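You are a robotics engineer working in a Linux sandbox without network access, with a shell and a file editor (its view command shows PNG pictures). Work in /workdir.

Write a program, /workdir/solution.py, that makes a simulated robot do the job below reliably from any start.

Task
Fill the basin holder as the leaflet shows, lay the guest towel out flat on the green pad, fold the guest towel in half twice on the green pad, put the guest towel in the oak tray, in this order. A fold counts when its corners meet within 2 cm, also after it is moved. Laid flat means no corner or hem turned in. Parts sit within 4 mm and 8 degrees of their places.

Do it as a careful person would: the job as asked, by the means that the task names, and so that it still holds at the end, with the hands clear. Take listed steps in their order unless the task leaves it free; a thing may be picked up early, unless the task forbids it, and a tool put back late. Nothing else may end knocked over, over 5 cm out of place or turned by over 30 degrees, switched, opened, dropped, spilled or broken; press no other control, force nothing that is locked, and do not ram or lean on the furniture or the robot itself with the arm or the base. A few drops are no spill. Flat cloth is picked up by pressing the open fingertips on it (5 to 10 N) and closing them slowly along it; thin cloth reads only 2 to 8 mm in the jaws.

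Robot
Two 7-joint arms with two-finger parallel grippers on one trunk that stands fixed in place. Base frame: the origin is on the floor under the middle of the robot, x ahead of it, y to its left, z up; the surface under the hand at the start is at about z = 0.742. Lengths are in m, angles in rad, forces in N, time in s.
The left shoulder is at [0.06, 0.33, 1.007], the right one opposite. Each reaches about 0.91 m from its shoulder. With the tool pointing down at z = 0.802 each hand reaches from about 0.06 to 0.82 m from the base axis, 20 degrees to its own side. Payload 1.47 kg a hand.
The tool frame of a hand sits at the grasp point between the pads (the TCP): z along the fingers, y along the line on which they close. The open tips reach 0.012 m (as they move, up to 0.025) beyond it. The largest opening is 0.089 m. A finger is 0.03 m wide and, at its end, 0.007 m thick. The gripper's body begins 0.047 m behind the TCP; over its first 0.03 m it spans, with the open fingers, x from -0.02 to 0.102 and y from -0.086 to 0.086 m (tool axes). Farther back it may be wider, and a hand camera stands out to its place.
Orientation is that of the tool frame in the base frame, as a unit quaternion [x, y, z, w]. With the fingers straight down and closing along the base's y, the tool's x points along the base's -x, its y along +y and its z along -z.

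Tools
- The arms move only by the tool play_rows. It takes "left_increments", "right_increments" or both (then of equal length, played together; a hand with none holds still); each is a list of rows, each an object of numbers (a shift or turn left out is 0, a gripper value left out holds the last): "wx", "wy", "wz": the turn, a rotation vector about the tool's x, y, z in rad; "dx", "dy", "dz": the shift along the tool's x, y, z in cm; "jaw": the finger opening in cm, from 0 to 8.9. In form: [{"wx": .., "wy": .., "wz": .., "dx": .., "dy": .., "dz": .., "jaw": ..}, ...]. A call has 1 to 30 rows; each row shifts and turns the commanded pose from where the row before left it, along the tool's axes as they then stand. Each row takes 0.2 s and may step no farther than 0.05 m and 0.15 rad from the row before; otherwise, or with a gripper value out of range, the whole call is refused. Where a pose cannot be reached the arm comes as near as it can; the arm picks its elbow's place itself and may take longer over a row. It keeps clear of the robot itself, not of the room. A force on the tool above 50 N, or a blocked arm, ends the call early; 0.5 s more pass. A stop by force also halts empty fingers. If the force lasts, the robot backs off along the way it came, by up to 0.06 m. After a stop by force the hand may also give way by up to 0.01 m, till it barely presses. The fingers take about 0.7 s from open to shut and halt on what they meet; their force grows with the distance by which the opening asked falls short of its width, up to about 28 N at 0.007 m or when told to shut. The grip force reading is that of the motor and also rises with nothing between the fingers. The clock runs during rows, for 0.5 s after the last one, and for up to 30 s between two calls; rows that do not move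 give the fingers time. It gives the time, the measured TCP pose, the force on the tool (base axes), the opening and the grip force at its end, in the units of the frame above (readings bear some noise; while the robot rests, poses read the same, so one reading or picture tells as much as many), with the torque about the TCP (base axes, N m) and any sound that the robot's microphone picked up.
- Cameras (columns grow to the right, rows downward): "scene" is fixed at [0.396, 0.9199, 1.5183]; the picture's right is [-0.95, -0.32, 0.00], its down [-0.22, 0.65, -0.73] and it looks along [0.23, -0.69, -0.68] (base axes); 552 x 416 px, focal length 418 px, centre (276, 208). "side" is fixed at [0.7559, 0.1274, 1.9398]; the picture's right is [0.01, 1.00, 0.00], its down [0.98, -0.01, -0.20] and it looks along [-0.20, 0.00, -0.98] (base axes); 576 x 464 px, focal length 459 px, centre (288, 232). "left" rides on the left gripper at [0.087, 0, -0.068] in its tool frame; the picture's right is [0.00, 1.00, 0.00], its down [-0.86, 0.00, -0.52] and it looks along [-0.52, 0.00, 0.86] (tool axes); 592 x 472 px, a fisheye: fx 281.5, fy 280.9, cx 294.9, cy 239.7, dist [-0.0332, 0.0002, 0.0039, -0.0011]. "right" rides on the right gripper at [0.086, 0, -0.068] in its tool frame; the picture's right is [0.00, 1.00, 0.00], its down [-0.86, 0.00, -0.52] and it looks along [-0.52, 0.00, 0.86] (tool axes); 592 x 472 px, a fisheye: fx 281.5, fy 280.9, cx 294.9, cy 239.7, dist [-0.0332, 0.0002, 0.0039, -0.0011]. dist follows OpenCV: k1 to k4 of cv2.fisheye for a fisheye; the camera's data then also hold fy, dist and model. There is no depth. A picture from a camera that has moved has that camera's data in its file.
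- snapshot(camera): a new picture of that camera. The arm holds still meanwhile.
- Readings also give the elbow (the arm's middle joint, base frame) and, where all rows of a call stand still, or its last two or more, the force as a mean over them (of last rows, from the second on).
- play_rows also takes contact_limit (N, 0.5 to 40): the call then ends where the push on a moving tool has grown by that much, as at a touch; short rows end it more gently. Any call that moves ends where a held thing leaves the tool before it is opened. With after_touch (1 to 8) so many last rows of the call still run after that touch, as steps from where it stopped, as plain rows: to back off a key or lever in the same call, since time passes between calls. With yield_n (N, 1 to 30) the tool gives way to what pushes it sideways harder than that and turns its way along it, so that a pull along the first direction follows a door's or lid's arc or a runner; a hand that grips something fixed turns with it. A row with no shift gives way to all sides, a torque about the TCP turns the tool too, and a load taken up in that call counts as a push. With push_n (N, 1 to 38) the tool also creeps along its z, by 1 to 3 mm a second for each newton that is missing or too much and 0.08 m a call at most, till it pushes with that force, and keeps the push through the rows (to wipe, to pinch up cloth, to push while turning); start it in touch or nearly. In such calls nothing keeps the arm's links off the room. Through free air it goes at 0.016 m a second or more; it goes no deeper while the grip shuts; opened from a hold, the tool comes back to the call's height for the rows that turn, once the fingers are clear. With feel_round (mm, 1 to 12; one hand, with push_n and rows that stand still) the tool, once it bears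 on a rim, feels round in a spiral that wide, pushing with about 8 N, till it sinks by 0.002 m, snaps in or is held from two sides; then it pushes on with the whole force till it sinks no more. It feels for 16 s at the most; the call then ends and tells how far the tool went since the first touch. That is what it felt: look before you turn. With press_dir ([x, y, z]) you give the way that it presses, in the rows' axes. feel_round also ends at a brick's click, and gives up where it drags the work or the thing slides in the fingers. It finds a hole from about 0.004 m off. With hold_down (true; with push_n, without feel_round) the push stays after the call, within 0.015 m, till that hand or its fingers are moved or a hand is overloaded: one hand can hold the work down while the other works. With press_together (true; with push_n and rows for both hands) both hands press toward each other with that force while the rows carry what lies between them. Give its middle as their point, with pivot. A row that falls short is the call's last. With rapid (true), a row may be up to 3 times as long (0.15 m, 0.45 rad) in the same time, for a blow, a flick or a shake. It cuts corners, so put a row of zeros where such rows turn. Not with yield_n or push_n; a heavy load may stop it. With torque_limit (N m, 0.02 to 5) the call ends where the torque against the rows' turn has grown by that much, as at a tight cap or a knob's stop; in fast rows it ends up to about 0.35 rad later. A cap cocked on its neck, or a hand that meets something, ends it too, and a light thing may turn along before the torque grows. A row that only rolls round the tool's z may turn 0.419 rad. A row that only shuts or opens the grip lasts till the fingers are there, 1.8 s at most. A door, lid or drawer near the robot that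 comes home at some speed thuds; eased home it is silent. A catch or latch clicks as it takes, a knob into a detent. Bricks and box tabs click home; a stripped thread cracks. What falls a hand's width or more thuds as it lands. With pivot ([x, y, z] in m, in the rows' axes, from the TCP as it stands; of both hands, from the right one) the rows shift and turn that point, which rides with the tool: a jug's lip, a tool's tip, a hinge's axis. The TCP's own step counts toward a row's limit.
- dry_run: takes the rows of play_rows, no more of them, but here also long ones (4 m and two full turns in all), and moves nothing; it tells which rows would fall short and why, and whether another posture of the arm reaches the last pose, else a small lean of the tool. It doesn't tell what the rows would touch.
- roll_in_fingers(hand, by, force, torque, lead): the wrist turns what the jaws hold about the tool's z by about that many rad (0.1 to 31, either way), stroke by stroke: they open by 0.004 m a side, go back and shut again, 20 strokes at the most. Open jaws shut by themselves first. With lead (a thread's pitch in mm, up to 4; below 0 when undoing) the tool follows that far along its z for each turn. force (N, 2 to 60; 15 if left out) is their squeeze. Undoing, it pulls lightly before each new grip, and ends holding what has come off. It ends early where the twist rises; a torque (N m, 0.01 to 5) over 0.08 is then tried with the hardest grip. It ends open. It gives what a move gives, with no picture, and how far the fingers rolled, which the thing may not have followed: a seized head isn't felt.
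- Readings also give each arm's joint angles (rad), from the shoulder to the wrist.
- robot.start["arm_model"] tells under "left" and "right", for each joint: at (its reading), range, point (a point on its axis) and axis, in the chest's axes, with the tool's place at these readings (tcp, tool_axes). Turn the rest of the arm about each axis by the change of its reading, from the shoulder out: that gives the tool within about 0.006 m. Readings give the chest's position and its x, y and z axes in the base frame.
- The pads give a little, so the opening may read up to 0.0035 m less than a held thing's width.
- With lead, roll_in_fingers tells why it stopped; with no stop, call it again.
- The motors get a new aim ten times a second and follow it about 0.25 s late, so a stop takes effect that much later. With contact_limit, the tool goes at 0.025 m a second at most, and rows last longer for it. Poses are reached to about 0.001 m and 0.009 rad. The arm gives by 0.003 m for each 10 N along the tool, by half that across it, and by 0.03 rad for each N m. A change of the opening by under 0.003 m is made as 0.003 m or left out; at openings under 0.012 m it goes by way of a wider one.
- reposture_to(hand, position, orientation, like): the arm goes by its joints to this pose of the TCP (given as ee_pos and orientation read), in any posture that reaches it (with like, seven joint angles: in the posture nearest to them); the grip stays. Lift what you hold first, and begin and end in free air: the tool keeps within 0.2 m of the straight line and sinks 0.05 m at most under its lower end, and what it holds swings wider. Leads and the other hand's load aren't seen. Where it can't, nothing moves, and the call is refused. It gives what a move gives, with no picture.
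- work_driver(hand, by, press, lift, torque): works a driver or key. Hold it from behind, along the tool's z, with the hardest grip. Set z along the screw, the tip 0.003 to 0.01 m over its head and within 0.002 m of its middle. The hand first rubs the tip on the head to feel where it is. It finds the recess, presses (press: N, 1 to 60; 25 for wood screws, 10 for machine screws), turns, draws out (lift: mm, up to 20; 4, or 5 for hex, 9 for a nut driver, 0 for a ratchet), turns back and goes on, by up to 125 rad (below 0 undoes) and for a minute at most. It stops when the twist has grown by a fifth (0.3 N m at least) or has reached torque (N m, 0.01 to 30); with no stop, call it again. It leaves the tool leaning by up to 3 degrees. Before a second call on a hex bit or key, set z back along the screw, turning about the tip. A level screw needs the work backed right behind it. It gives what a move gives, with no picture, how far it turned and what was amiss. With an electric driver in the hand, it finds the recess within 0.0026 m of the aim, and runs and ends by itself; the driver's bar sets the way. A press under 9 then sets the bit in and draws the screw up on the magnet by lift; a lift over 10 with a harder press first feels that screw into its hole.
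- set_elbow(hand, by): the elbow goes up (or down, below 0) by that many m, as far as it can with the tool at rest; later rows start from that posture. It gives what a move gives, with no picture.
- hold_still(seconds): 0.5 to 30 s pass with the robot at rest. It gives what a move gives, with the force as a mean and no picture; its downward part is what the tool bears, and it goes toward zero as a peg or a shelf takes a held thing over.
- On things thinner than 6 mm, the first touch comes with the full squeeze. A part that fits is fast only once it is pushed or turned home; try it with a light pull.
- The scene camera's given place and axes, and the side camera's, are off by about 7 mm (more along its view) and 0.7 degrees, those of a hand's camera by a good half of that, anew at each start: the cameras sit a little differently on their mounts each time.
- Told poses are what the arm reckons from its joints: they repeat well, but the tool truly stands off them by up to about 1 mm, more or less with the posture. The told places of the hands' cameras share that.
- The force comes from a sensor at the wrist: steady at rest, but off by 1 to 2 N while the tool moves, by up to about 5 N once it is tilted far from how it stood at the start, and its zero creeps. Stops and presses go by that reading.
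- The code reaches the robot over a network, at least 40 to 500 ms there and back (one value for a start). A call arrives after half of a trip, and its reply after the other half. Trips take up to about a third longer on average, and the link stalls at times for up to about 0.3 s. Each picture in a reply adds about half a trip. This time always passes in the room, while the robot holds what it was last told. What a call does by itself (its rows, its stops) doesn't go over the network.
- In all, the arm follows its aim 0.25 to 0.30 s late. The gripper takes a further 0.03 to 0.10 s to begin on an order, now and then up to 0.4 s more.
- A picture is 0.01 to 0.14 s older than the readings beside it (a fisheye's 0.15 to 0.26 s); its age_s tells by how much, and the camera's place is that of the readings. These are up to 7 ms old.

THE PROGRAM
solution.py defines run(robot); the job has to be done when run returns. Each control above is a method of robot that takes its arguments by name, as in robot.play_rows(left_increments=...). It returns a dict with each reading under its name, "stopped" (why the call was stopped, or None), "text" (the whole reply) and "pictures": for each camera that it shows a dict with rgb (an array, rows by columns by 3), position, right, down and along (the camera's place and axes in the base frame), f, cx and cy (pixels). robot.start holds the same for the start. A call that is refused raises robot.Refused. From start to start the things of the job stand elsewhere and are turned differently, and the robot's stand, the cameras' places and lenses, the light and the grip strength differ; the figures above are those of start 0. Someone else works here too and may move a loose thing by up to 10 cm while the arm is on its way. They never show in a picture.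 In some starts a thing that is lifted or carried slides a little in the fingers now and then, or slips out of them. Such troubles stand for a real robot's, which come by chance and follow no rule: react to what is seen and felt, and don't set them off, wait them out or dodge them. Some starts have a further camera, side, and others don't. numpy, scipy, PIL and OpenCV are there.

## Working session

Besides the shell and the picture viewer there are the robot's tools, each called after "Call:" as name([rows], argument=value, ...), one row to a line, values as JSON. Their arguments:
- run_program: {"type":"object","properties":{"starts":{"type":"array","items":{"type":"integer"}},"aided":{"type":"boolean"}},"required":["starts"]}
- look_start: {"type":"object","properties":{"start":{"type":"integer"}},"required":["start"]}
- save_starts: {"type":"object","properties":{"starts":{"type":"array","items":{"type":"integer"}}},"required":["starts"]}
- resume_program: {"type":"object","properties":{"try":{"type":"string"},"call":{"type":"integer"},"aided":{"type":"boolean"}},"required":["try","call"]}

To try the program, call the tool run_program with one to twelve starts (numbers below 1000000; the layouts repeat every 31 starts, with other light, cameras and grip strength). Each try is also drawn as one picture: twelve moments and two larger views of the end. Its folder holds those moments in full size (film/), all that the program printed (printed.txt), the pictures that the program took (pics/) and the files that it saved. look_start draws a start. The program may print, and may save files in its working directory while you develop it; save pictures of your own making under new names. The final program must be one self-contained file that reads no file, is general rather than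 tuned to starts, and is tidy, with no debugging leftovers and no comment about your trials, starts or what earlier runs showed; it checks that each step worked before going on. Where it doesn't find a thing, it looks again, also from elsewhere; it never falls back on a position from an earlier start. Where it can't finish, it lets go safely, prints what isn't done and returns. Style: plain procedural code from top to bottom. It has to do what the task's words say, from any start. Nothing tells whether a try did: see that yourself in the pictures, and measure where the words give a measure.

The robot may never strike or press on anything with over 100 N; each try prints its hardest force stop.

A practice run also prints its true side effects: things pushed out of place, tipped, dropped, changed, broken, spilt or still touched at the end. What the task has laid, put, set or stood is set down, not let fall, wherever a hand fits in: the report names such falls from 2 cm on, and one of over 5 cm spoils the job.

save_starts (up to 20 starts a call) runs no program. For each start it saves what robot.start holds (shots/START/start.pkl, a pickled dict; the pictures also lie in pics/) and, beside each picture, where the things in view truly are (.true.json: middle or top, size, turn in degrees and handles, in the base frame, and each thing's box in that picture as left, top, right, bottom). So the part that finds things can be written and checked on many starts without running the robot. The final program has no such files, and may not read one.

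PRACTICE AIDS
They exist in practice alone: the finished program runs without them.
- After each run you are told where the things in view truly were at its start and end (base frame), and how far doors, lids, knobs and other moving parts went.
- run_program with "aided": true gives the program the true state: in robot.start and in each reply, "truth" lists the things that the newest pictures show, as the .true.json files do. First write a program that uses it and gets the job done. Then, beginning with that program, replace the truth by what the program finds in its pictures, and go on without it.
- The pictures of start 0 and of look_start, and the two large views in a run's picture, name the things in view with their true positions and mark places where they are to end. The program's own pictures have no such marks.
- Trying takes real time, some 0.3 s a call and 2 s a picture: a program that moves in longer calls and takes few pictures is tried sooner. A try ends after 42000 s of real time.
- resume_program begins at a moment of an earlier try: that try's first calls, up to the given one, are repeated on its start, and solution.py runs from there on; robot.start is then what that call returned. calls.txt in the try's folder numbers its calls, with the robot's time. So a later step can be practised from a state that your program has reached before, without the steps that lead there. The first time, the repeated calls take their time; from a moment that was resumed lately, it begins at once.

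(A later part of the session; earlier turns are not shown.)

```bash
cd /workdir/dev; cat p0_head.py p1_motion.py p2_camera.py
```

```text
"""Fill the basin holder, lay the guest towel flat, fold it twice and put it in the oak tray."""
import cv2
import numpy as np
from scipy import ndimage
from scipy.optimize import least_squares
from scipy.spatial.transform import Rotation

HANDS = ("left", "right")
OTHER = {"left": "right", "right": "left"}
SIDE = {"left": 1.0, "right": -1.0}
UP = np.array([0.0, 0.0, 1.0])

# Sizes of the things, in m.
TABLE_Z = 0.740
PAD_Z = 0.742
PAD_HALF = np.array([0.225, 0.255])
TOWEL_LONG, TOWEL_SHORT = 0.43, 0.27

# The rigid things, in frames at the middle of their feet, with z up and x along the holder.
#   size: along x, y and z.  rings: radius and height of the foot, of the body's upper end and of the top.
#   tint: red and blue against the pad's green, and how far they may stray.  levels: heights that show the tint.
#   socket, bore: its place along the holder and that hole's size.  grip: where the pads hold it, over its foot.
HOLDER, SOAP, TRAY = "basin holder", "wrapped soap", "oak tray"
BOTTLE = dict(size=(0.03, 0.03, 0.083), rings=((0.015, 0.002), (0.015, 0.058), (0.01, 0.083)), levels=(0.012, 0.075),
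              bore=0.0317, grip=0.05)
THINGS = {
    "toothbrush tube": dict(size=(0.02, 0.02, 0.1), rings=((0.009, 0.002), (0.0096, 0.096), (0.0096, 0.097)),
                            tint=(0.38, -0.75, 0.16, 0.5), levels=(0.012, 0.09), socket=-0.1028, bore=0.0198, grip=0.07),
    "tooth beaker": dict(size=(0.056, 0.056, 0.085), rings=((0.026, 0.002), (0.028, 0.085), (0.026, 0.085)),
                         tint=(0.255, 0.135, 0.06, 0.06), levels=(0.085,), socket=-0.0518, bore=0.0538, grip=0.062),
    "mouthwash bottle": dict(BOTTLE, tint=(-0.2, 0.38, 0.25, 0.18), socket=0.0021),
    "hand cream bottle": dict(BOTTLE, tint=(0.55, 0.19, 0.15, 0.12), socket=0.05),
    SOAP: dict(size=(0.018, 0.05, 0.045), tint=(0.11, -0.01, 0.08, 0.1), levels=(0.005, 0.043), socket=0.0962,
               bore=(0.0196, 0.0515), grip=0.04),
    HOLDER: dict(size=(0.243, 0.072, 0.03), tint=(0.46, -0.2, 0.14, 0.16), levels=(0.006, 0.03)),
    TRAY: dict(size=(0.33, 0.215, 0.028), tint=(0.46, -0.2, 0.14, 0.16), levels=(0.006, 0.027)),
}
PARTS = list(THINGS)[:5]  # in the leaflet's order
SOCKET_FLOOR = 0.009

# What the program has learnt so far: the last readings, the commanded poses, the things' places.
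known = {}


class Trouble(Exception):
    """A step did not work."""


# ---------------------------------------------------------------- geometry

def unit(v):
    v = np.asarray(v, float)
    return v / (np.linalg.norm(v) + 1e-12)


def wrap(angle):
    return (angle + np.pi) % (2 * np.pi) - np.pi


def bearing(v):
    return np.arctan2(v[1], v[0])


def heading(angle):
    return np.array([np.cos(angle), np.sin(angle)])


def across(v):
    """The level vector a quarter turn to the left of v."""
    return np.array([-v[1], v[0]])


def at(xy, z):
    return np.array([xy[0], xy[1], z], float)


def spin(vector):
    return Rotation.from_rotvec(np.asarray(vector, float)).as_matrix()


def turn_between(a, b):
    return Rotation.from_matrix(a.T @ b).as_rotvec()


def tool(yaw, lean=0.0, towards=None):
    """Tool axes: fingers down, camera on the side of yaw, the tips leaning to the bearing given."""
    c, s = np.cos(yaw), np.sin(yaw)
    towards = yaw if towards is None else towards
    return spin(-lean * at(across(heading(towards)), 0)) @ np.array([[c, s, 0], [s, -c, 0], [0, 0, -1.0]])


def tip_reach(opening):
    """How far the fingertips stand beyond the TCP at this opening."""
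    return np.sqrt(0.055 ** 2 - (opening / 2 - 0.009) ** 2) - 0.030


# ---------------------------------------------------------------- the arms

def shoulder(hand):
    return known["chest"] + known["chest_axes"] @ known["model"][hand]["point"][0]


def outward(hand, point):
    return bearing(np.asarray(point)[:2] - shoulder(hand)[:2])


def stretch_of(hand, point, axes):
    """How far from the shoulder the wrist has to be for this pose; the arm spans 0.649 m."""
    wrist = point - 0.247 * axes[:, 2] - shoulder(hand)
    along = wrist @ axes[:, 2]
    return np.hypot(along, np.linalg.norm(wrist - along * axes[:, 2]) - 0.076)


def in_reach(hand, point, axes):
    return stretch_of(hand, point, axes) < 0.636


def leaning(hand, point, yaw, least=0.0):
    """The pose at this point that leans outward no more than the reach asks for."""
    for lean in np.arange(least, 1.4, 0.04):
        axes = tool(yaw, lean, outward(hand, point))
        if stretch_of(hand, point, axes) < 0.62:
            break
    return np.asarray(point, float), axes


def easy_yaw(hand, point, yaw):
    """Of yaw and its opposite, the one with the last joint nearer to the middle of its range."""
    out = outward(hand, point)
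    return out + wrap(2 * (yaw - out)) / 2


def forward(hand, joints):
    """The TCP, the tool axes, and the joints' points and axes at these joint angles."""
    model = known["model"][hand]
    turn, shift, points, axes = known["chest_axes"], known["chest"], [], []
    for point, axis, angle in zip(np.array(model["point"]), model["axis"], np.subtract(joints, model["at"])):
        points.append(turn @ point + shift)
        axes.append(turn @ unit(axis))
        step = spin(unit(axis) * angle)
        shift, turn = shift + turn @ (point - step @ point), turn @ step
    return turn @ model["tcp"] + shift, turn @ np.array(model["tool_axes"]).T, np.array(points), np.array(axes)


def inverse(hand, point, axes, joints=None):
    """Joint angles for a pose, elbow up unless others are given to begin from; None if out of reach."""
    model = known["model"][hand]
    low, high = np.array(model["range"]).T
    if joints is None:
        out = outward(hand, point)
        joints = np.array([out * model["axis"][0][2], 0.2, 0, 1.6, 0, 1.3, SIDE[hand] * wrap(bearing(axes[:, 0]) - out)])
    for _ in range(60):
        tcp, now, points, pivots = forward(hand, joints)
        miss = np.r_[point - tcp, 0.3 * now @ turn_between(now, axes)]
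        if np.linalg.norm(miss) < 5e-4:
            return joints
        slope = np.r_[np.cross(pivots, tcp - points).T, 0.3 * pivots.T]
        step = slope.T @ np.linalg.solve(slope @ slope.T + 1e-4 * np.eye(6), miss)
        joints = np.clip(joints + step * min(1, 0.3 / np.abs(step).max()), low + 0.05, high - 0.05)
    return None


def pose(hand):
    reply = known["reply"]
    return np.array(reply[hand + "_ee_pos"], float), Rotation.from_quat(reply[hand + "_orientation"]).as_matrix()


def opening(hand):
    return known["reply"][hand + "_opening"]


def force(hand):
    return np.array(known["reply"][hand + "_force"], float)


def call(control, **arguments):
    reply = getattr(known["robot"], control)(**arguments)
    if "left_ee_pos" in reply:
        known["reply"] = reply
    dbg_reply(control, reply)  #DBG
    return reply


def rows_along(poses, costs, count, ease):
    """So many rows that lead through the poses; costs is the running length of the way in rows."""
    share = np.arange(1, count + 1) / count
    if ease:
        share = share - 0.6 * np.sin(2 * np.pi * share) / (2 * np.pi)
    rows, (point, axes) = [], poses[0]
    for cost in share * costs[-1]:
        leg = min(np.searchsorted(costs, cost, "right"), len(poses) - 1)
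        part = (cost - costs[leg - 1]) / (costs[leg] - costs[leg - 1])
        (p0, a0), (p1, a1) = poses[leg - 1], poses[leg]
        next_point, next_axes = p0 + part * (p1 - p0), a0 @ spin(part * turn_between(a0, a1))
        values = np.r_[100 * axes.T @ (next_point - point), turn_between(axes, next_axes)]
        rows.append(dict(zip(("dx", "dy", "dz", "wx", "wy", "wz"), values.tolist())))
        point, axes = next_point, next_axes
    return rows


def play(rows, **options):
    """Play each hand's rows together. Tells whether they all ran."""
    for first in range(0, len(next(iter(rows.values()))), 30):
        reply = call("play_rows", **{hand + "_increments": part[first:first + 30] for hand, part in rows.items()}, **options)
        if reply["stopped"] or "out of reach" in reply["text"]:
            known["aim"].update({hand: pose(hand) for hand in rows})
            return False
    return True


def roll_of(hand, point, axes):
    """About the last joint's angle in this pose: 0 with the camera on the far side."""
    out = outward(hand, point)
    upright = Rotation.align_vectors([-UP], [axes[:, 2]])[0].as_matrix() @ axes
    return wrap(bearing(upright[:, 0]) - out)


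def move(ways, speed=0.24, jaw=None, ease=False, rest=0, **options):
    """Lead each hand through its way, a list of points or (point, axes). Tells whether they all arrived."""
    plans = {}
    for hand, way in ways.items():
        poses = [known["aim"][hand]]
        for stop in way:
            stop = stop if isinstance(stop, tuple) else (np.asarray(stop, float), poses[-1][1])
            rolls = roll_of(hand, *poses[-1]), roll_of(hand, *stop)
            if abs(rolls[0] - rolls[1]) > 2.2:
                middle = (poses[-1][0] + stop[0]) / 2
                poses.append(leaning(hand, middle, outward(hand, middle) + np.mean(rolls)))
            poses.append(stop)
        legs = [max(np.linalg.norm(b[0] - a[0]) / (0.2 * speed), np.linalg.norm(turn_between(a[1], b[1])) / 0.145, 1e-6)
                for a, b in zip(poses, poses[1:])]
        plans[hand] = poses, np.r_[0, np.cumsum(legs)]
    count = int(np.ceil(max(costs[-1] for _, costs in plans.values()) * (1.6 if ease else 1)))
    rows = {hand: rows_along(*plan, count, ease) + [{"dz": 0.0}] * rest for hand, plan in plans.items()}
    if jaw is not None:
        for hand in rows:
            rows[hand][0]["jaw"] = 100.0 * jaw
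    if not play(rows, **options):
        return False
    for hand, (poses, _) in plans.items():
        astray = np.linalg.norm(pose(hand)[0] - poses[-1][0]) > 0.012
        known["aim"][hand] = pose(hand) if astray else poses[-1]
    return True


def go(ways, **options):
    """A move that has to arrive."""
    if not move(ways, **options):
        raise Trouble("a move was cut short: %s" % (known["reply"]["stopped"] or "out of reach"))


def aimed(hand, shift=0.0):
    return known["aim"][hand][0] + shift


def set_jaws(hands, width):
    play({hand: [{"jaw": 100.0 * width}] for hand in hands})


def reposture(hand, point, axes):
    """Go to a pose by the joints, elbow up."""
    joints = inverse(hand, point, axes)
    if joints is None:
        raise Trouble("no posture for the %s arm" % hand)
    call("reposture_to", hand=hand, position=np.asarray(point, float).tolist(),
         orientation=Rotation.from_matrix(axes).as_quat().tolist(), like=joints.tolist())
    known["aim"][hand] = pose(hand)


def wake(robot):
    start = robot.start
    known.clear()
    known.update(robot=robot, reply=start, model=start["arm_model"], chest=np.array(start["chest position"], float),
                 chest_axes=np.array(start["chest axes"], float).T, mount={}, tint={}, frames={}, seated=[])
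    known["aim"] = {hand: pose(hand) for hand in HANDS}


# ---------------------------------------------------------------- the hand cameras

def view_of(hand, picture):
    """A hand's picture with its colours as logs of red and blue over green, and the parts free of the gripper."""
    rgb = picture["rgb"].astype(np.float32)
    logs = np.log(cv2.GaussianBlur(rgb, (0, 0), 0.8) + 2)
    view = dict(picture, hand=hand, rgb=rgb, light=logs[..., 1], tint=logs[..., [0, 2]] - logs[..., 1:2])
    rows, columns = np.indices(rgb.shape[:2])
    inside = np.hypot(columns - view["cx"], rows - view["cy"]) < 1.02 * view["f"]
    body = rows > view["cy"] + 0.55 * view["f"]
    dark = (rgb.max(-1) < 62) & (rows > view["cy"]) & (np.abs(view["tint"]).max(-1) < 0.3)
    fingers = cv2.morphologyEx(dark.astype(np.uint8), cv2.MORPH_CLOSE, np.ones((11, 11), np.uint8))
    fingers = cv2.morphologyEx(fingers, cv2.MORPH_OPEN, np.ones((5, 5), np.uint8))
    view["free"] = inside & ~body & (cv2.dilate(fingers, np.ones((9, 9), np.uint8)) == 0)
    green = view["free"] & (view["tint"][..., 0] < -0.09) & (view["tint"][..., 1] < -0.05) & (view["light"] > 4.2)
    if green.sum() > 8000 or hand not in known["tint"]:
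        known["tint"][hand] = np.median(view["tint"][green], axis=0) if green.any() else np.array([-0.21, -0.25])
    view["red"], view["blue"] = np.moveaxis(view["tint"] - known["tint"][hand], -1, 0).astype(np.float32)
    return view


def look(hand):
    return view_of(hand, call("snapshot", camera=hand)["pictures"][hand])


def camera_pose(view, mount=None):
    """The camera's place and axes, with its mount's error taken out."""
    mount = known["mount"].get(view["hand"], np.zeros(6)) if mount is None else mount
    axes = np.array([view["right"], view["down"], view["along"]], float).T
    return view["position"] + axes @ mount[:3], axes @ spin(mount[3:])


def bend(view, angle):
    k = view["dist"]
    return angle * (1 + angle ** 2 * (k[0] + angle ** 2 * (k[1] + angle ** 2 * (k[2] + angle ** 2 * k[3]))))


def project(view, points):
    """The pixels of points in the base frame."""
    origin, axes = camera_pose(view)
    x, y, z = np.moveaxis((np.asarray(points, float) - origin) @ axes, -1, 0)
    radius = np.hypot(x, y) + 1e-12
    scale = bend(view, np.minimum(np.arctan2(radius, z), 1.6)) / radius
    return np.stack([view["cx"] + view["f"] * scale * x, view["cy"] + view["fy"] * scale * y], -1)


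def rays(view, pixels, mount=None):
    """The camera's place and the directions in which it sees these pixels."""
    origin, axes = camera_pose(view, mount)
    pixels = np.asarray(pixels, float)
    x, y = (pixels[..., 0] - view["cx"]) / view["f"], (pixels[..., 1] - view["cy"]) / view["fy"]
    radius = np.hypot(x, y) + 1e-12
    angle = radius
    for _ in range(6):
        angle = angle + radius - bend(view, angle)
    return origin, np.stack([np.sin(angle) * x / radius, np.sin(angle) * y / radius, np.cos(angle)], -1) @ axes.T


def on_level(view, pixels, z, mount=None):
    """Where the pixels' rays meet the level z, as x and y."""
    origin, ways = rays(view, pixels, mount)
    return origin[:2] + ways[..., :2] * (z - origin[2]) / np.minimum(ways[..., 2:], -1e-3)


def sample(image, pixels):
    """An image's values at a two-dimensional array of pixels."""
    return cv2.remap(image.astype(np.float32), pixels.astype(np.float32), None, cv2.INTER_LINEAR)


def on_z(xy, z):
    return np.concatenate([xy, np.broadcast_to(z, np.shape(xy)[:-1])[..., None]], -1)


def largest(mask):
    labels, count = ndimage.label(mask)
    return labels == 1 + np.argmax(np.bincount(labels.ravel())[1:]) if count else np.zeros(mask.shape, bool)


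def pad_colour(view):
    return view["free"] & (np.abs(view["red"]) < 0.13) & (np.abs(view["blue"]) < 0.13)


def table_colour(view):
    return view["free"] & (np.abs(view["red"] - 0.3) < 0.07) & (np.abs(view["blue"] - 0.02) < 0.09)


# ---------------------------------------------------------------- the pad, and the cameras' mounts

def pad_axes(pad=None):
    yaw = (known["pad"] if pad is None else pad)[2]
    return np.array([heading(yaw), across(heading(yaw))]).T


def pad_point(x, y):
    """The point x beyond and y to the left of the pad's middle."""
    return known["pad"][:2] + pad_axes() @ [x, y]


def pad_local(xy):
    return (np.asarray(xy)[..., :2] - known["pad"][:2]) @ pad_axes()


def rough_pad(views):
    """The pad's middle and turn from the green in these views, or None."""
    grid = np.moveaxis(np.mgrid[0.15:1.15:0.004, -0.6:0.6:0.004], 0, -1)
    green = np.zeros(grid.shape[:2], bool)
    for view in views:
        green |= sample(pad_colour(view), project(view, on_z(grid, PAD_Z))) > 0.5
    green = largest(ndimage.binary_opening(green, np.ones((7, 7))))
    if green.sum() < 5000:
        return None
    middle, size, degrees = cv2.minAreaRect(grid[green].astype(np.float32))
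    if np.abs(np.sort(size) - 2 * PAD_HALF).max() > 0.05:
        return None
    return np.r_[middle, wrap(4 * np.radians(degrees)) / 4]


def pad_edge_pixels(view, width):
    """Pixels on the pad's edges, sought within width of where they should be, and each edge's normal."""
    offsets = np.linspace(-width, width, 41)
    spots, normals = [], []
    for normal in np.array([[1.0, 0], [-1, 0], [0, 1], [0, -1]]):
        reach = np.abs(across(normal)) @ PAD_HALF - 0.02
        for along in np.arange(-reach, reach, 0.008):
            spots.append(normal * PAD_HALF + along * across(normal))
            normals.append(normal)
    spots, normals = np.array(spots), np.array(normals)
    lines = known["pad"][:2] + (spots[:, None] + offsets[:, None] * normals[:, None]) @ pad_axes().T
    pixels = project(view, on_z(lines, PAD_Z))
    redness = sample(view["rgb"][..., 0], pixels)
    inner, outer = redness[:, :4].mean(1), redness[:, -4:].mean(1)
    good = (sample(pad_colour(view), pixels)[:, :4].min(1) > 0.9) & (sample(view["free"], pixels).min(1) > 0.9)
    good &= (sample(view["red"], pixels)[:, -3] > 0.22) & (sample(view["blue"], pixels)[:, -3] < 0.15) & (outer > 1.3 * inner)
    share = (redness - inner[:, None]) / (outer - inner + 1e-6)[:, None]
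    after = np.clip(np.argmax(share > 0.5, axis=1), 1, 40)
    each = np.arange(len(spots))
    part = (0.5 - share[each, after - 1]) / (share[each, after] - share[each, after - 1] + 1e-9)
    found = pixels[each, after - 1] + np.clip(part, 0, 1)[:, None] * (pixels[each, after] - pixels[each, after - 1])
    return found[good], normals[good]


def calibrate(views):
    """Fit the pad's place and the errors of the cameras' mounts to the pad's edges in these views."""
    def misses(values):
        out = [values[3:15] / np.tile([0.004] * 3 + [0.007] * 3, 2)]
        for view, (pixels, normals) in zip(views, edges):
            mount = values[3:9] if view["hand"] == "left" else values[9:15]
            seen = on_level(view, pixels, PAD_Z, mount)
            distance = np.linalg.norm(on_z(seen, PAD_Z) - view["position"], axis=1)
            local = (seen - values[:2]) @ pad_axes(values)
            beyond = (local * normals).sum(1) - np.abs(normals) @ PAD_HALF
            out.append(beyond / distance ** 2 * (view["position"][2] - PAD_Z) * view["f"])
        return np.concatenate(out)

    values = np.r_[known["pad"], np.zeros(12)]
    for width in (0.022, 0.012, 0.01):
        edges = [pad_edge_pixels(view, width) for view in views]
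        values = least_squares(misses, values, loss="soft_l1", f_scale=0.5, x_scale=0.003).x
        known["pad"], known["mount"] = values[:3], {"left": values[3:9], "right": values[9:15]}
    dbg("calibrated", np.round(values * 1000, 1).tolist(), [len(e[0]) for e in edges], np.median(np.abs(misses(values))))  #DBG


def find_pad():
    """Look at the pad with both hands from several sides, and give those views."""
    views = [view_of(hand, known["robot"].start["pictures"][hand]) for hand in HANDS]
    reposture("left", np.array([0.45, 0.30, 1.06]), tool(-0.5))
    reposture("right", np.array([0.45, -0.20, 1.06]), tool(0.4))
    for left, right in (((0.50, 0.16), (0.50, -0.16)), ((0.58, 0.28), (0.58, -0.04)), ((0.58, 0.04), (0.58, -0.28))):
        go({"left": [leaning("left", at(left, 1.06), 0.0, 0.2)], "right": [leaning("right", at(right, 1.06), 0.0, 0.2)]}, rest=1)
        views += [look(hand) for hand in HANDS]
        known["pad"] = rough_pad(views)
        if known["pad"] is not None:
            break
    else:
        raise Trouble("the green pad was not found")
    go({hand: [leaning(hand, at(pad_point(-0.06, SIDE[hand] * 0.2), 0.97), -SIDE[hand] * np.pi / 2)] for hand in HANDS}, rest=1)
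    return views + [look(hand) for hand in HANDS]
```

```bash
cd /workdir/dev; cat p3_see.py p3_holder.py e10.py dbg.py
```

```text
# ---------------------------------------------------------------- seeing rigid things

CELL = 0.002
CELLS = np.moveaxis(np.mgrid[0.2:1.1:CELL, -0.75:0.8:CELL], 0, -1)


def placed(frame, points):
    """Points given in a frame (origin, axes), in the base frame."""
    return frame[0] + np.asarray(points, float) @ frame[1].T


def within(frame, points):
    """Points of the base frame, in a frame."""
    return (np.asarray(points, float) - frame[0]) @ frame[1]


def upright(xy, yaw=0.0, z=TABLE_Z):
    return at(xy, z), spin(yaw * UP)


def ring(radius, z, angles, x=0.0):
    """Points on a level circle, and its way at each."""
    return on_z([x, 0] + radius * heading(angles).T, z), on_z(heading(angles + np.pi / 2).T, 0.0)


def segment(a, b, count):
    """Points on a straight edge, clear of its ends, and its way at each."""
    a, b = np.array(a, float), np.array(b, float)
    return a + np.linspace(0.12, 0.88, count)[:, None] * (b - a), np.tile(unit(b - a), (count, 1))


def rectangle(length, width, z, x=0.0):
    corners = [(x + a * length / 2, b * width / 2, z) for a, b in ((1, 1), (-1, 1), (-1, -1), (1, -1))]
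    return [segment(a, b, 4 + int(np.hypot(a[0] - b[0], a[1] - b[1]) / 0.008)) for a, b in zip(corners, np.roll(corners, 1, 0))]


def edges_of(name, eye):
    """Points on the edges that a thing shows to an eye, and the edges' ways, all in the thing's frame."""
    thing = THINGS[name]
    length, width, height = thing["size"]
    if "rings" in thing:
        (foot, low), (waist, high), (top, _) = thing["rings"]
        facing = bearing(eye)
        edges = [ring(top, thing["rings"][2][1], facing + np.pi + np.linspace(-1, 1, 24) * (3.0 if top > 0.02 else 1.6))]
        if np.hypot(*eye[:2]) > 1.5 * waist + 0.15 * abs(eye[2]):
            graze = np.arccos(waist / np.hypot(*eye[:2]))
            edges += [segment(at(foot * heading(side), low), at(waist * heading(side), high), 12) for side in (facing - graze, facing + graze)]
            edges.append(ring(foot, low, facing + np.linspace(-1.1, 1.1, 12)))
    else:
        edges = rectangle(length, width, height)
    if name == SOAP:
        corners = np.array([(a * length / 2, b * width / 2) for a in (1, -1) for b in (1, -1)])
        order = np.argsort(wrap(bearing((corners - eye[:2]).T) - bearing(-eye)))
        edges += [segment(at(corner, 0), at(corner, height), 8) for corner in corners[order[[0, -1]]] if np.hypot(*eye[:2]) > 0.05]
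    if name == HOLDER:
        for part in PARTS:
            socket, bore = THINGS[part]["socket"], THINGS[part]["bore"]
            if part not in known["seated"]:
                edges += rectangle(*bore, height, socket) if part == SOAP else [ring(bore / 2, height, np.arange(16) * np.pi / 8, socket)]
    return np.concatenate([points for points, _ in edges]), np.concatenate([ways for _, ways in edges])


def spine(name, frame):
    """Points along a part's middle line."""
    return placed(frame, np.linspace(0.006, THINGS[name]["size"][2] - 0.004, 9)[:, None] * UP)


def unhidden(eye, points, but):
    """Which of these points no other part hides from the eye."""
    clear = np.ones(len(points), bool)
    sights = points - eye
    for name in PARTS:
        if name != but and name in known["frames"]:
            balls = spine(name, known["frames"][name]) - eye
            share = np.clip(balls @ sights.T / (sights ** 2).sum(1), 0, 1)
            gaps = np.linalg.norm(share[..., None] * sights - balls[:, None], axis=-1)
            clear &= gaps.min(0) > THINGS[name]["size"][1] / 2 + 0.002
    return clear


def match_edges(view, name, frame, width):
    """For a thing's edge points in a view: those points, the nearest edge pixels, the normals and the contrasts."""
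    eye = camera_pose(view)[0]
    local, ways = edges_of(name, within(frame, eye))
    points = placed(frame, local)
    pixels = project(view, points)
    normals = across((project(view, points + 1e-4 * ways @ frame[1].T) - pixels).T).T
    normals /= np.linalg.norm(normals, axis=1, keepdims=True) + 1e-12
    offsets = np.arange(-width - 1.5, width + 1.6, 0.25)
    lines = pixels[:, None] + offsets[:, None] * normals[:, None]
    colours = sample(view["rgb"], lines)
    change = ndimage.gaussian_filter1d(colours, 3.0, axis=1, order=1) * 4 / (colours.mean((1, 2))[:, None, None] + 15)
    slope = np.linalg.norm(change - 0.6 * change.mean(-1, keepdims=True), axis=-1)
    peaks = (slope >= np.roll(slope, 1, 1)) & (slope > np.roll(slope, -1, 1)) & (np.abs(offsets) <= width)
    best = np.argmax(peaks * np.sqrt(slope) * np.exp(-0.7 * (offsets / width) ** 2), axis=1)
    each = np.arange(len(points))
    seen = (sample(view["free"], lines).min(1) > 0.9) & unhidden(eye, points, name)
    return local[seen], lines[each, best][seen], normals[seen], (slope * peaks)[each, best][seen]


def fit(name, views, frame, freedom, widths=(7.0, 5.0, 3.0, 2.0)):
    """Move a frame till the thing's edges lie on those in the views. Gives it, and the share of edges that match.

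    Each row of freedom is a shift and a turn in the base frame, of the size that may be expected."""
    def moved(values):
        twist = values @ freedom
        return frame[0] + twist[:3], spin(twist[3:]) @ frame[1]

    def misses(values):
        now = moved(values)
        return np.concatenate([((project(view, placed(now, local)) - found) * normals).sum(1)
                               for view, (local, found, normals, _) in zip(views, matches)])

    values = np.zeros(len(freedom))
    for width in widths:
        matches = [match_edges(view, name, moved(values), width) for view in views]
        contrast = np.concatenate([match[3] for match in matches])
        if len(contrast) < 16:
            return frame, 0.0
        weights = np.minimum(1, contrast / 0.03)
        values = least_squares(lambda values: np.r_[weights * misses(values), 0.5 * values], values,
                               loss="cauchy", f_scale=width / 4, max_nfev=15).x
    dbg_fit(name, views, moved(values), matches)  #DBG
    return moved(values), np.mean((np.abs(misses(values)) < 1.0) & (contrast > 0.012))


def on_table(name):
    """The ways in which a thing that stands on the table can be off."""
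    sizes = [0.005, 0.005, 0.001 * (name == HOLDER), 0, 0, 0.1 * ("rings" not in THINGS[name])]
    return np.diag(sizes)[np.flatnonzero(sizes)]


def likeness(view, name):
    """From 0 to 1, how much each pixel has a thing's tint."""
    red, blue, red_spread, blue_spread = THINGS[name]["tint"]
    return np.exp(-(((view["red"] - red) / red_spread) ** 2 + ((view["blue"] - blue) / blue_spread) ** 2) ** 2)


def footprint(name, views, cells, levels):
    """For each cell, how much the points over it at all these levels have the thing's tint in the views that show it."""
    total, count = np.zeros(cells.shape[:2], np.float32), np.zeros(cells.shape[:2], np.float32)
    for view in views:
        tinted = likeness(view, name)
        pixels = [project(view, on_z(cells, z)) for z in levels]
        shown = np.min([sample(view["free"], part) for part in pixels], axis=0)
        total += shown * np.min([sample(tinted, part) for part in pixels], axis=0)
        count += shown
    return total / (count + 0.2)


def spot(name, views, cells):
    """The frame in which a standing thing best explains the tints over these cells, and how well, from 0 to 1."""
    thing, prints = THINGS[name], footprint(name, views, cells, TABLE_Z + np.array(THINGS[name]["levels"]))
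    half = np.array(thing["size"][:2]) / 2 if "rings" not in thing else np.full(2, thing["rings"][2][0])
    reach = int(np.hypot(*half) / CELL) + 8
    grid = np.moveaxis(np.mgrid[-reach:reach + 1, -reach:reach + 1], 0, -1) * CELL
    best, best_score = None, -1.0
    for yaw in [0.0] if "rings" in thing else np.arange(0, np.pi, 0.006 / half.max()):
        local = np.abs(grid @ np.array([heading(yaw), across(heading(yaw))]).T)
        beyond = np.linalg.norm(local, axis=-1) - half[0] if "rings" in thing else (local - half).max(-1)
        inside, halo = beyond < -0.001, (beyond > 0.004) & (beyond < 0.013)
        scores = cv2.filter2D(prints, -1, inside / inside.sum() - halo / halo.sum(), borderType=cv2.BORDER_CONSTANT)
        if scores.max() > best_score:
            best, best_score = upright(cells[np.unravel_index(scores.argmax(), scores.shape)], yaw), scores.max()
    return best, best_score


def cells_near(xy, reach):
    first = np.maximum(0, (xy[:2] - reach - CELLS[0, 0]) / CELL).astype(int)
    return CELLS[first[0]:first[0] + int(2 * reach / CELL), first[1]:first[1] + int(2 * reach / CELL)]


def locate(name, views, cells):
    """The frame of a thing that stands over these cells, or None."""
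    frame, score = spot(name, views, cells)
    guesses = [frame] + [(frame[0], frame[1] @ spin(np.pi * UP))] * (name == HOLDER)
    frame, share = max((fit(name, views, guess, on_table(name)) for guess in guesses), key=lambda result: result[1])
    dbg("locate", name, frame[0], bearing(frame[1][:, 0]), round(float(score), 2), round(share, 2))  #DBG
    known["last"] = score, share  #DBG
    return frame if score > 0.25 and share > 0.45 else None


# ---------------------------------------------------------------- planning grips

OVER_ALL = TABLE_Z + 0.122  # above every part, in the holder or not


def hand_points(width):
    """Points on the hand's outside in the tool frame, at this opening."""
    tip, half = tip_reach(width), width / 2
    fingers = [(x, side * (half + y), tip - back) for x in (-0.016, 0, 0.016) for side in (1, -1)
               for y, back in ((0, 0), (0.008, 0), (0, 0.02), (0.014, 0.02), (0.026, 0.04), (0.041, 0.058))]
    body = [(x, y, -0.047) for x in np.linspace(-0.02, 0.102, 8) for y in np.linspace(-1, 1, 9) * (half + 0.041 if x < 0.03 else 0.05)]
    wrist = [(*(0.048 * heading(angle)), z) for angle in np.arange(12) * np.pi / 6 for z in (-0.08, -0.12, -0.16, -0.2, -0.25)]
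    return np.array(fingers + body + wrist)


def clearance(points, but):
    """How far these points keep from the table and from all things but the one named."""
    least = points[:, 2].min() - PAD_Z + 0.006
    for name, frame in known["frames"].items():
        if name != but:
            size, local = np.array(THINGS[name]["size"]), within(frame, points)
            beside = np.abs(local[:, :2]) - size[:2] / 2
            beside = np.hypot(*local[:, :2].T) - size[0] / 2 if "rings" in THINGS[name] else beside.max(1)
            least = min(least, np.maximum(beside, local[:, 2] - size[2]).min())
    return least


def best_pose(name, point, yaws, pitch, width, depth):
    """The cheapest pose at this pitch that has the point so deep between the pads, and its cost; None if there is none."""
    best, least = None, np.inf
    for yaw in yaws:
        axes = tool(yaw, pitch)
        tcp = point - depth * axes[:, 2]
        roll = abs(roll_of("left", tcp, axes))
        if roll < 2.85 and in_reach("left", tcp, axes) and in_reach("left", tcp + 0.125 * UP, axes):
            room = clearance(placed((tcp, axes), hand_points(width)), name)
            cost = 0.03 * roll + 40 * max(0, 0.012 - room) + 0.5 * abs(pitch)
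            if room > 0.002 and cost < least:
                best, least = (tcp, axes), cost
    return best, least


def grip_yaws(name, frame, narrow):
    """The turns of the hand in which it can hold a standing part."""
    if "rings" in THINGS[name]:
        return np.arange(24) * np.pi / 12
    return bearing(frame[1][:, 0]) + narrow * np.pi / 2 + np.array([0, np.pi])


def plan_move(name, goal, tips=False, narrow=False):
    """The poses for taking a standing part and for setting it in the frame goal, and its width; or None.

    With tips it is held by its top between the fingertips; with narrow, by its narrow way."""
    thing, frame = THINGS[name], known["frames"][name]
    width = thing["size"][0 if narrow else 1]
    height, depth = (thing["size"][2] - 0.009, 0.016) if tips else (thing["grip"], 0.01)
    if tips and "rings" in thing:
        width = 2 * thing["rings"][2][0]
    best, least = None, np.inf
    for pitch in np.r_[0, np.arange(-0.3, 1.2, 0.1)]:
        take, cost = best_pose(name, placed(frame, height * UP), grip_yaws(name, frame, narrow), pitch, width + 0.02, depth)
        if cost < least:
            leave, more = best_pose(name, placed(goal, height * UP), grip_yaws(name, goal, narrow), pitch, width + 0.012, depth)
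            if cost + more < least:
                best, least = (take, leave, width), cost + more
    dbg("plan", name, least, best and [(p[0], bearing(p[1][:, 0]), np.arccos(-p[1][2, 2])) for p in best[:2]])  #DBG
    return best


def seat_of(name):
    holder = known["frames"][HOLDER]
    return placed(holder, [THINGS[name]["socket"], 0, SOCKET_FLOOR]), holder[1]


def free_place(name):
    """The frame of a bare place near the holder that is easy to reach."""
    room = ndimage.distance_transform_edt(known["bare"]) * CELL
    for other, frame in known["frames"].items():
        if other != name:
            beside = np.abs(within(frame, on_z(CELLS, TABLE_Z))[..., :2]) - np.array(THINGS[other]["size"][:2]) / 2
            room = np.minimum(room, beside.max(-1))
    step = np.abs((np.abs(pad_local(CELLS)) - PAD_HALF).max(-1))
    reach = np.linalg.norm(CELLS - shoulder("left")[:2], axis=-1)
    merit = np.minimum(room, 0.08) - 0.1 * np.abs(reach - 0.52) - 0.03 * np.linalg.norm(CELLS - known["frames"][HOLDER][0][:2], axis=-1)
    xy = CELLS[np.unravel_index(np.argmax(merit - (step < 0.04)), merit.shape)]
    return upright(xy, outward("left", xy), level_at(xy))


def level_at(xy):
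    return PAD_Z if (np.abs(pad_local(xy)) < PAD_HALF).all() else TABLE_Z


# ---------------------------------------------------------------- filling the holder

def side_views(turn=0):
    """Look over the table's left side from three places."""
    views = []
    for x, y, yaw, lean in ((0.64, 0.24, 0.0, 0.45), (0.55, 0.47, 0.0, 0.45), (0.47, 0.36, -1.2, 0.2)):
        rise(["left"])
        go({"left": [(np.array([x, y, 1.06]) + 0.05 * at(heading(2.0 * turn) * (turn > 0), 0), tool(yaw + 0.5 * np.sin(2.0 * turn), lean))]},
           jaw=0.088, rest=2)
        views.append(look("left"))
    return views


def take_stock(views=None):
    """Find the holder and the parts, looking again from elsewhere for those that are missed."""
    cells = cells_near(np.array([0.63, 0.36]), 0.42)
    for turn in range(3):
        views = side_views(turn) if turn or views is None else views
        known["frames"].pop(HOLDER, None)
        holder = locate(HOLDER, views, cells)
        if holder is None:
            continue
        note_holder(holder)
        known["seated"] = [name for name in known["seated"] if is_seated(name, views)]
        for name in PARTS:
            if name not in known["seated"]:
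                known["frames"].pop(name, None)
                frame = locate(name, views, cells)
                if frame is not None:
                    known["frames"][name] = at(frame[0], level_at(frame[0])), frame[1]
< truncated lines 305-314 >
...   return
    if HOLDER not in known["frames"]:
        raise Trouble("the holder was not found")


def note_holder(frame):
    """Keep the holder's frame and those of the parts in it, and the place where it belongs."""
    if "home" not in known or np.linalg.norm(frame[0] - known["holder_seen"]) > 0.025:
        known["home"] = frame
    known["frames"][HOLDER], known["holder_seen"] = frame, frame[0]
    known["frames"].update({name: seat_of(name) for name in known["seated"]})


def is_seated(name, views):
    """Whether the views show this part standing at the bottom of its socket."""
    seat = seat_of(name)
    frame, share = fit(name, views, seat, np.diag([0.001, 0.001, 0.005, 0.02, 0.02, 0.02]), (4.0, 3.0, 2.0))
    tinted = footprint(name, views, cells_near(seat[0], 0.004), [seat[0][2] + THINGS[name]["levels"][-1]]).mean()
    dbg("seated?", name, frame[0] - seat[0], frame[1][:, 2], round(share, 2), round(float(tinted), 2))  #DBG
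    return share > 0.45 and tinted > 0.3 and abs(frame[0][2] - seat[0][2]) < 0.004


def look_again(name, view):
    """Bring a thing's frame up to date from a close view. Gives how far it was off."""
    old = known["frames"][name]
    frame, share = fit(name, [view], old, on_table(name), (9.0, 5.0, 2.0))
    dbg("again", name, frame[0] - old[0], round(share, 2))  #DBG
    if share < 0.6:
        frame = locate(name, [view], cells_near(old[0], 0.2))
    if frame is None:
        raise Trouble("the %s is no longer where it was" % name)
    if name == HOLDER:
        note_holder(frame)
    known["frames"][name] = frame
    return np.linalg.norm((frame[0] - old[0])[:2]) + 0.03 * np.linalg.norm(turn_between(old[1], frame[1]))


def hover(point, axes):
    """The pose straight over this one with the whole hand above all parts."""
    return point + UP * max(0.0, OVER_ALL - placed((point, axes), hand_points(0.05))[:, 2].min()), axes


def rise(hands):
    """Lift empty hands above all parts and bring their elbows up."""
    low = {hand: [hover(*known["aim"][hand])] for hand in hands if hover(*known["aim"][hand])[0][2] > aimed(hand)[2] + 0.003}
    if low:
        move(low, speed=0.12)
    for hand in hands:
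        if abs(known["reply"][hand + "_joint angles"][2]) > 0.7:
            reposture(hand, *known["aim"][hand])


def take_part(name, goal, **way):
    """Look at a standing part from close by, grip it and lift it. Gives the pose for setting it down, and its width."""
    for _ in range(4):
        plan = plan_move(name, goal, **way)
        if plan is None:
            raise Trouble("there is no way to grip the %s" % name)
        (point, axes), leave, width = plan
        rise(["left"])
        go({"left": [hover(point - 0.07 * axes[:, 2], axes)]}, jaw=width + 0.02, rest=3)
        before, view = known["frames"][name], look("left")
        off = look_again(name, view)
        for other in PARTS:
            if other != name and other in known["frames"] and other not in known["seated"]:
                frame = locate(other, [view], cells_near(before[0], 0.13))
                if frame is not None and np.linalg.norm(frame[0] - known["frames"][other][0]) > 0.012:
                    known["frames"][other], off = frame, 1.0
        if off < 0.006:
            break
    else:
        raise Trouble("the %s does not stay in its place" % name)
    frame = known["frames"][name]
    point, axes = placed(frame, within(before, point)), frame[1] @ before[1].T @ axes
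    go({"left": [hover(point, axes), at(point, min(hover(point, axes)[0][2], point[2] + 0.045))]}, speed=0.12)
    go({"left": [point]}, contact_limit=6.0)
    set_jaws(["left"], 0.0)
    dbg_truth("gripped %.4f" % opening("left"), name)  #DBG
    if abs(opening("left") + 0.001 - width) > 0.005:
        raise Trouble("the fingers missed the %s" % name)
    held = within(pose("left"), frame[0]) * [1, 0, 1], axes.T @ frame[1]
    known["held"] = name, held, width
    del known["frames"][name]
    go({"left": [point + 0.02 * UP]}, speed=0.08)
    go({"left": [point + (OVER_ALL - frame[0][2]) * UP]}, speed=0.16)
    return leave


def held_frame():
    """The frame of the part in the hand."""
    (point, axes), (offset, turn) = pose("left"), known["held"][1]
    return point + axes @ offset, axes @ turn


def check_hold(view):
    """Make sure that the part is still in the fingers, and note it if it has slid."""
    name, _, width = known["held"]
    if abs(opening("left") + 0.001 - width) > 0.012:
        raise Trouble("the %s slipped out of the fingers" % name)
    (point, axes), old = pose("left"), held_frame()
    freedom = np.array([[*(0.003 * axes[:, 0]), 0, 0, 0], [*(0.0005 * axes[:, 1]), 0, 0, 0], [*(0.003 * axes[:, 2]), 0, 0, 0],
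                        0.05 * np.r_[np.cross(axes[:, 1], old[0] - point), axes[:, 1]]])
    frame, share = max((fit(name, [view], old, freedom, widths) for widths in ((4.0, 2.0), (25.0, 12.0, 6.0, 3.0, 2.0))), key=lambda result: result[1])
    dbg("hold", axes.T @ (frame[0] - old[0]), turn_between(old[1], frame[1]) @ old[1].T @ axes, round(share, 2))  #DBG
    dbg_truth("hold", name)  #DBG
    if share > 0.5 and np.linalg.norm(frame[0] - old[0]) > 0.002:
        known["held"] = name, (within((point, axes), frame[0]), axes.T @ frame[1]), width


def pose_for(foot, axes):
    """The hand's pose, nearest to these axes, that has the held part upright with its foot at this point."""
    offset, turn = known["held"][1]
    axes = Rotation.align_vectors([UP], [axes @ turn[:, 2]])[0].as_matrix() @ axes
    return foot - axes @ offset, axes


def open_and_rise():
    """Let go of the part that stands in place, and lift the hand off it."""
    set_jaws(["left"], min(0.088, known.pop("held")[2] + 0.012))
    go({"left": [aimed("left", 0.025 * UP)]}, speed=0.06)
    go({"left": [hover(*known["aim"]["left"])]}, speed=0.12, rest=3)


def set_down(goal, axes):
    """Stand the held part on a free place."""
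    go({"left": [pose_for(at(held_frame()[0], OVER_ALL), known["aim"]["left"][1]), pose_for(at(goal[0], OVER_ALL), axes)]}, speed=0.2, rest=2)
    check_hold(look("left"))
    go({"left": [pose_for(goal[0] + 0.025 * UP, axes)]}, speed=0.12)
    move({"left": [aimed("left", -0.035 * UP)]}, contact_limit=3.0)
    open_and_rise()


def insert(name, axes):
    """Carry the held part over its socket, aim by sight and push it home."""
    axes = known["frames"][HOLDER][1].T @ axes
    for height in (OVER_ALL, OVER_ALL, OVER_ALL, TABLE_Z + 0.045):
        if height == OVER_ALL and np.linalg.norm(held_frame()[0] - at(seat_of(name)[0], height)) < 0.01:
            continue
        go({"left": [pose_for(at(seat_of(name)[0], height), known["frames"][HOLDER][1] @ axes)]}, speed=0.2 if height == OVER_ALL else 0.1, rest=3)
        view = look("left")
        check_hold(view)
        known["frames"][name] = held_frame()
        off = look_again(HOLDER, view)
        del known["frames"][name]
    if off > 0.01:
        raise Trouble("the holder has moved")
    seat, axes = seat_of(name)[0], known["frames"][HOLDER][1] @ axes
    go({"left": [pose_for(at(seat, TABLE_Z + 0.042), axes)]}, speed=0.05, rest=1)
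    move({"left": [pose_for(seat - 0.005 * UP, axes)]}, speed=0.02, contact_limit=6.0)
    dbg_truth("pushed %.4f" % (held_frame()[0][2] - seat[2]), name)  #DBG
    if held_frame()[0][2] > seat[2] + 0.012:
        play({"left": [{"dz": 0.0}] * 10}, push_n=8.0, feel_round=4.0, press_dir=(-pose("left")[1][2]).tolist())
        known["aim"]["left"] = pose("left")
        dbg_truth("felt %.4f" % (held_frame()[0][2] - seat[2]), name)  #DBG
    if seat[2] + 0.002 < held_frame()[0][2] < seat[2] + 0.017:
        move({"left": [aimed("left", (seat[2] - 0.003 - held_frame()[0][2]) * UP)]}, speed=0.02, contact_limit=10.0)
    if held_frame()[0][2] > seat[2] + 0.012:
        raise Trouble("the %s does not go into its socket" % name)
    open_and_rise()


def put_in_holder(name):
    """One try at bringing a part into its socket, or at least to where it can be gripped for that."""
    if name not in known["frames"]:
        raise Trouble("the %s was not found standing" % name)
    if plan_move(name, seat_of(name)) is None:
        goal = free_place(name)
        ways = [dict(), dict(narrow=True), dict(tips=True), dict(tips=True, narrow=True)]
        way = next((way for way in ways if plan_move(name, goal, **way)), {})
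        set_down(goal, take_part(name, goal, **way)[1])
        take_stock()
        return
    insert(name, take_part(name, seat_of(name))[1])
    view = look("left")
    known["seated"].append(name)
    note_holder(known["frames"][HOLDER])
    look_again(HOLDER, view)
    dbg_truth("released", name)  #DBG
    if not is_seated(name, [view]):
        raise Trouble("the %s does not sit in its socket" % name)


def free_the_hand():
    """After a mishap: set down what the left hand still holds, or else open it and lift it."""
    known["aim"]["left"] = pose("left")
    if "held" in known and abs(opening("left") + 0.001 - known["held"][2]) < 0.012:
        goal = free_place(known["held"][0])
        set_down(goal, tool(outward("left", goal[0]), np.arcsin(known["aim"]["left"][1][2, 0])))
    else:
        known.pop("held", None)
        set_jaws(["left"], min(0.088, opening("left") + 0.012))
    rise(["left"])


def fill_holder(views):
    take_stock(views)
    for name in PARTS:
        for _ in range(6):
            if name in known["seated"]:
                break
            try:
                put_in_holder(name)
            except Trouble as trouble:
                print("Trying again, as", trouble)
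                dbg("TROUBLE", trouble)  #DBG
                free_the_hand()
                take_stock()
        if name not in known["seated"]:
            raise Trouble("the %s could not be put in the holder" % name)


def holder_side(frame):
    """How far to the left of the pad's middle the holder begins."""
    length, width, _ = THINGS[HOLDER]["size"]
    return pad_local(placed(frame, [(a * length / 2, b * width / 2, 0) for a in (1, -1) for b in (1, -1)]))[:, 1].min()


def make_room():
    """If the holder stands on the pad, slide it aside by its end, no farther than it may be off its place."""
    frame, home = known["frames"][HOLDER], known["home"]
    if holder_side(frame) > 0.245:
        return
    goals = [(at(home[0][:2] + shift * pad_axes()[:, 1], frame[0][2]), spin(turn * UP) @ home[1])
             for shift in np.arange(0.0, 0.0421, 0.007) for turn in np.linspace(-0.36, 0.36, 13)]
    goal = max(goals, key=lambda goal: min(holder_side(goal), 0.26) - 0.02 * np.linalg.norm(turn_between(frame[1], goal[1]))
               - 0.1 * np.linalg.norm(goal[0] - frame[0]))
    end = [0.108, 0, 0.027]
    yaws = bearing(frame[1][:, 0]) + np.array([0, np.pi])
    del known["frames"][SOAP]
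    grip, _ = min((best_pose(HOLDER, placed(frame, end), yaws, pitch, 0.088, 0.002) for pitch in np.arange(-0.3, 0.8, 0.1)), key=lambda result: result[1])
    note_holder(frame)
    dbg("nudge", holder_side(frame), holder_side(goal), grip)  #DBG
    if grip is None:
        return
    rise(["left"])
    go({"left": [hover(*grip)]}, jaw=0.088, rest=3)
    if look_again(HOLDER, look("left")) > 0.004:
        raise Trouble("the holder has moved")
    go({"left": [grip[0] + 0.04 * UP]}, speed=0.1)
    go({"left": [grip[0]]}, contact_limit=6.0)
    set_jaws(["left"], 0.0)
    if abs(opening("left") - THINGS[HOLDER]["size"][1]) < 0.005:
        move({"left": [(placed(goal, within(frame, grip[0])) + 0.001 * UP, goal[1] @ frame[1].T @ grip[1])]}, speed=0.02, contact_limit=20.0)
    set_jaws(["left"], 0.088)
    rise(["left"])
    known["holder_seen"] = goal[0]
    dbg_truth("nudged", HOLDER)  #DBG


def run(robot):
    wake(robot)
    if "truth" in robot.start: _D['truth'].update({t['name']:t for t in robot.start['truth']})
    try:
        views=find_pad()
        go({'right':[(np.array([0.4,-0.4,1.02]),tool(0.0))]})
        more=side_views(); calibrate(views+more)
        fill_holder([v for v in views if v['hand']=='left']+more)
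        make_room(); take_stock(); dbg('END',known['seated'],holder_side(known['frames'][HOLDER]))
    except Trouble as e: dbg('FAILED',e); print('FAILED',e)
import time as _time, pickle as _pickle
_D={'t0':_time.time(),'n':0,'truth':{}}
def dbg(*a):
    np.set_printoptions(precision=3,suppress=True,linewidth=200)
    with open('log.txt','a') as f: print(f"[{known['reply']['time']:.0f}/{_time.time()-_D['t0']:.0f} c{_D['n']}]",*a,file=f)
def dbg_reply(control,r):
    _D['n']+=1
    if 'left_ee_pos' in r:
        with open('joints.txt','a') as f: print(_D['n'],control,*[f"{h[0]} {np.round(r[h+'_ee_pos'],2).tolist()} {np.round(r[h+'_joint angles'],2).tolist()} e{r[h+'_elbow'][2]:.2f}".replace(', ',',') for h in HANDS],file=f)
    if 'truth' in r: _D['truth'].update({t['name']:t for t in r['truth']})
    for line in r['text'].split('\n'):
        if not line.startswith(('time','left_','right_','chest','left joints','right joints','taken','stops so far')): dbg('   !',control,line[:150])
def dbg_state(tag,hands=None):
    r=known['reply'];t=_D['truth'].get('guest towel',{})
    dbg(tag,*[f"{h[0]}{np.round(r[h+'_ee_pos'],3).tolist()} F{r[h+'_force']} o{r[h+'_opening']*1000:.1f}" for h in (hands or HANDS)])
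    if t: dbg('      T',str(t['own_corners']).replace(' ','').replace('0.','.'),t['lies_open'],t['top_z'],{k:v for k,v in t.items() if k not in('own_corners','lies_open','top_z','name','corners','centre','box')} or '')
def dbg_image(tag,im):
    cv2.imwrite(f"d{_D['n']:03d}_{tag}.png",np.ascontiguousarray(np.clip(im,0,255).astype(np.uint8)[...,::-1]))
def dbg_dump(tag,obj):
    _pickle.dump(obj,open(f"d{_D['n']:03d}_{tag}.pkl",'wb'))


def dbg_map(cells):
    im=np.zeros(cells.shape+(3,),np.uint8); im[cells]=(170,100,190)
    px=lambda p:(int(round((p[1]-CELLS[0,0,1])/CELL)),int(round((p[0]-CELLS[0,0,0])/CELL)))
    cv2.polylines(im,[np.array([px(pad_point(a*PAD_HALF[0],b*PAD_HALF[1])) for a,b in((1,1),(1,-1),(-1,-1),(-1,1))])],True,(0,160,0),1)
    if cells.sum()>500:
        for t in tips_of(cells): cv2.circle(im,px(t['place']),3,(255,255,0),-1)
    for c in _D['truth'].get('guest towel',{}).get('own_corners',[]): cv2.circle(im,px(c),6,(0,255,255),1)
    dbg_image('map',im[::-1,::-1][70:420,60:560]); dbg_state('seen',[]) 


def dbg_fit(*a): pass
_N={'toothbrush tube':'tube','tooth beaker':'beak','mouthwash bottle':'blue','hand cream bottle':'pink','wrapped soap':'soap','basin holder':'hold'}
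def dbg_truth(tag,name=None):
    out=[]
    for n in ([name] if name else _N):
        t=_D['truth'].get(n)
        f=held_frame() if known.get('held',[0])[0]==n else known['frames'].get(n)
        if not t: continue
        e='?' if f is None else np.round(1000*(placed(f,[0,0,THINGS[n]['size'][2]/2])-t['centre'])).astype(int).tolist()
        out.append(f"{_N[n]}{e}"+(f" tilt{t['tilt']} foot{t['foot_top_z'][0]}" if name or t['tilt']>3 else ''))
    dbg(tag,'ERR',*out)
```

```bash
cd /workdir; sed -n 118,145p dev/p3_holder.py; dev/build.sh dev/p1_motion.py dev/p2_camera.py dev/p3_see.py dev/p3_holder.py dev/e10.py; nproc; cat dev/lg.sh
```

```text
            if name not in known["seated"]:
                known["frames"].pop(name, None)
                frame = locate(name, views, cells)
                if frame is not None:
                    known["frames"][name] = at(frame[0], level_at(frame[0])), frame[1]
                if (frame is None or np.linalg.norm(frame[0] - seat_of(name)[0]) < 0.03) and is_seated(name, views):
                    known["seated"].append(name)
        note_holder(holder)
        known["bare"] = np.zeros(CELLS.shape[:2], bool)
        for view in views:
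            known["bare"] |= sample(pad_colour(view) | table_colour(view), project(view, on_z(CELLS, TABLE_Z))) > 0.5
        known["bare"] = ndimage.binary_closing(known["bare"], iterations=2)
        dbg_truth("stock")  #DBG
        if all(name in known["frames"] for name in PARTS):
            return
    if HOLDER not in known["frames"]:
        raise Trouble("the holder was not found")


def note_holder(frame):
    """Keep the holder's frame and those of the parts in it, and the place where it belongs."""
    if "home" not in known or np.linalg.norm(frame[0] - known["holder_seen"]) > 0.025:
        known["home"] = frame
    known["frames"][HOLDER], known["holder_seen"] = frame, frame[0]
    known["frames"].update({name: seat_of(name) for name in known["seated"]})


def is_seated(name, views):
1071 solution.py
2
#!/bin/bash
# lg.sh rundir [from] [to]: compact log
python3 - "$@" <<'P'
import sys,re
L=open(f'/workdir/runs/{sys.argv[1]}/log.txt').read().split('\n')
a=int(sys.argv[2]) if len(sys.argv)>2 else 0; b=int(sys.argv[3]) if len(sys.argv)>3 else 9999
skip=False;out=[]
for l in L:
    m=re.match(r'\[(\d+)/(\d+) c(\d+)\] (.*)',l)
    if not m:
        if l and out and not skip: out[-1]+=' '+l.strip()[:150]
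        continue
    if not a<=int(m[3])<=b: skip=True; continue
    t=m[4].replace('np.float64','').replace('array','').replace(', ',',').replace('0.','.')
    t=re.sub(r'(\.\d{3})\d+',r'\1',t)
    if t.strip().startswith('T '):
        if not skip: out[-1]+=' '+t.strip()
        continue
    skip=t.startswith(('above','opened')) 
    if t.startswith('seen'): t='seen'
    if not skip: out.append(f'{m[1]}s c{m[3]} '+t.strip()[:170])
print('\n'.join(out))
P
```

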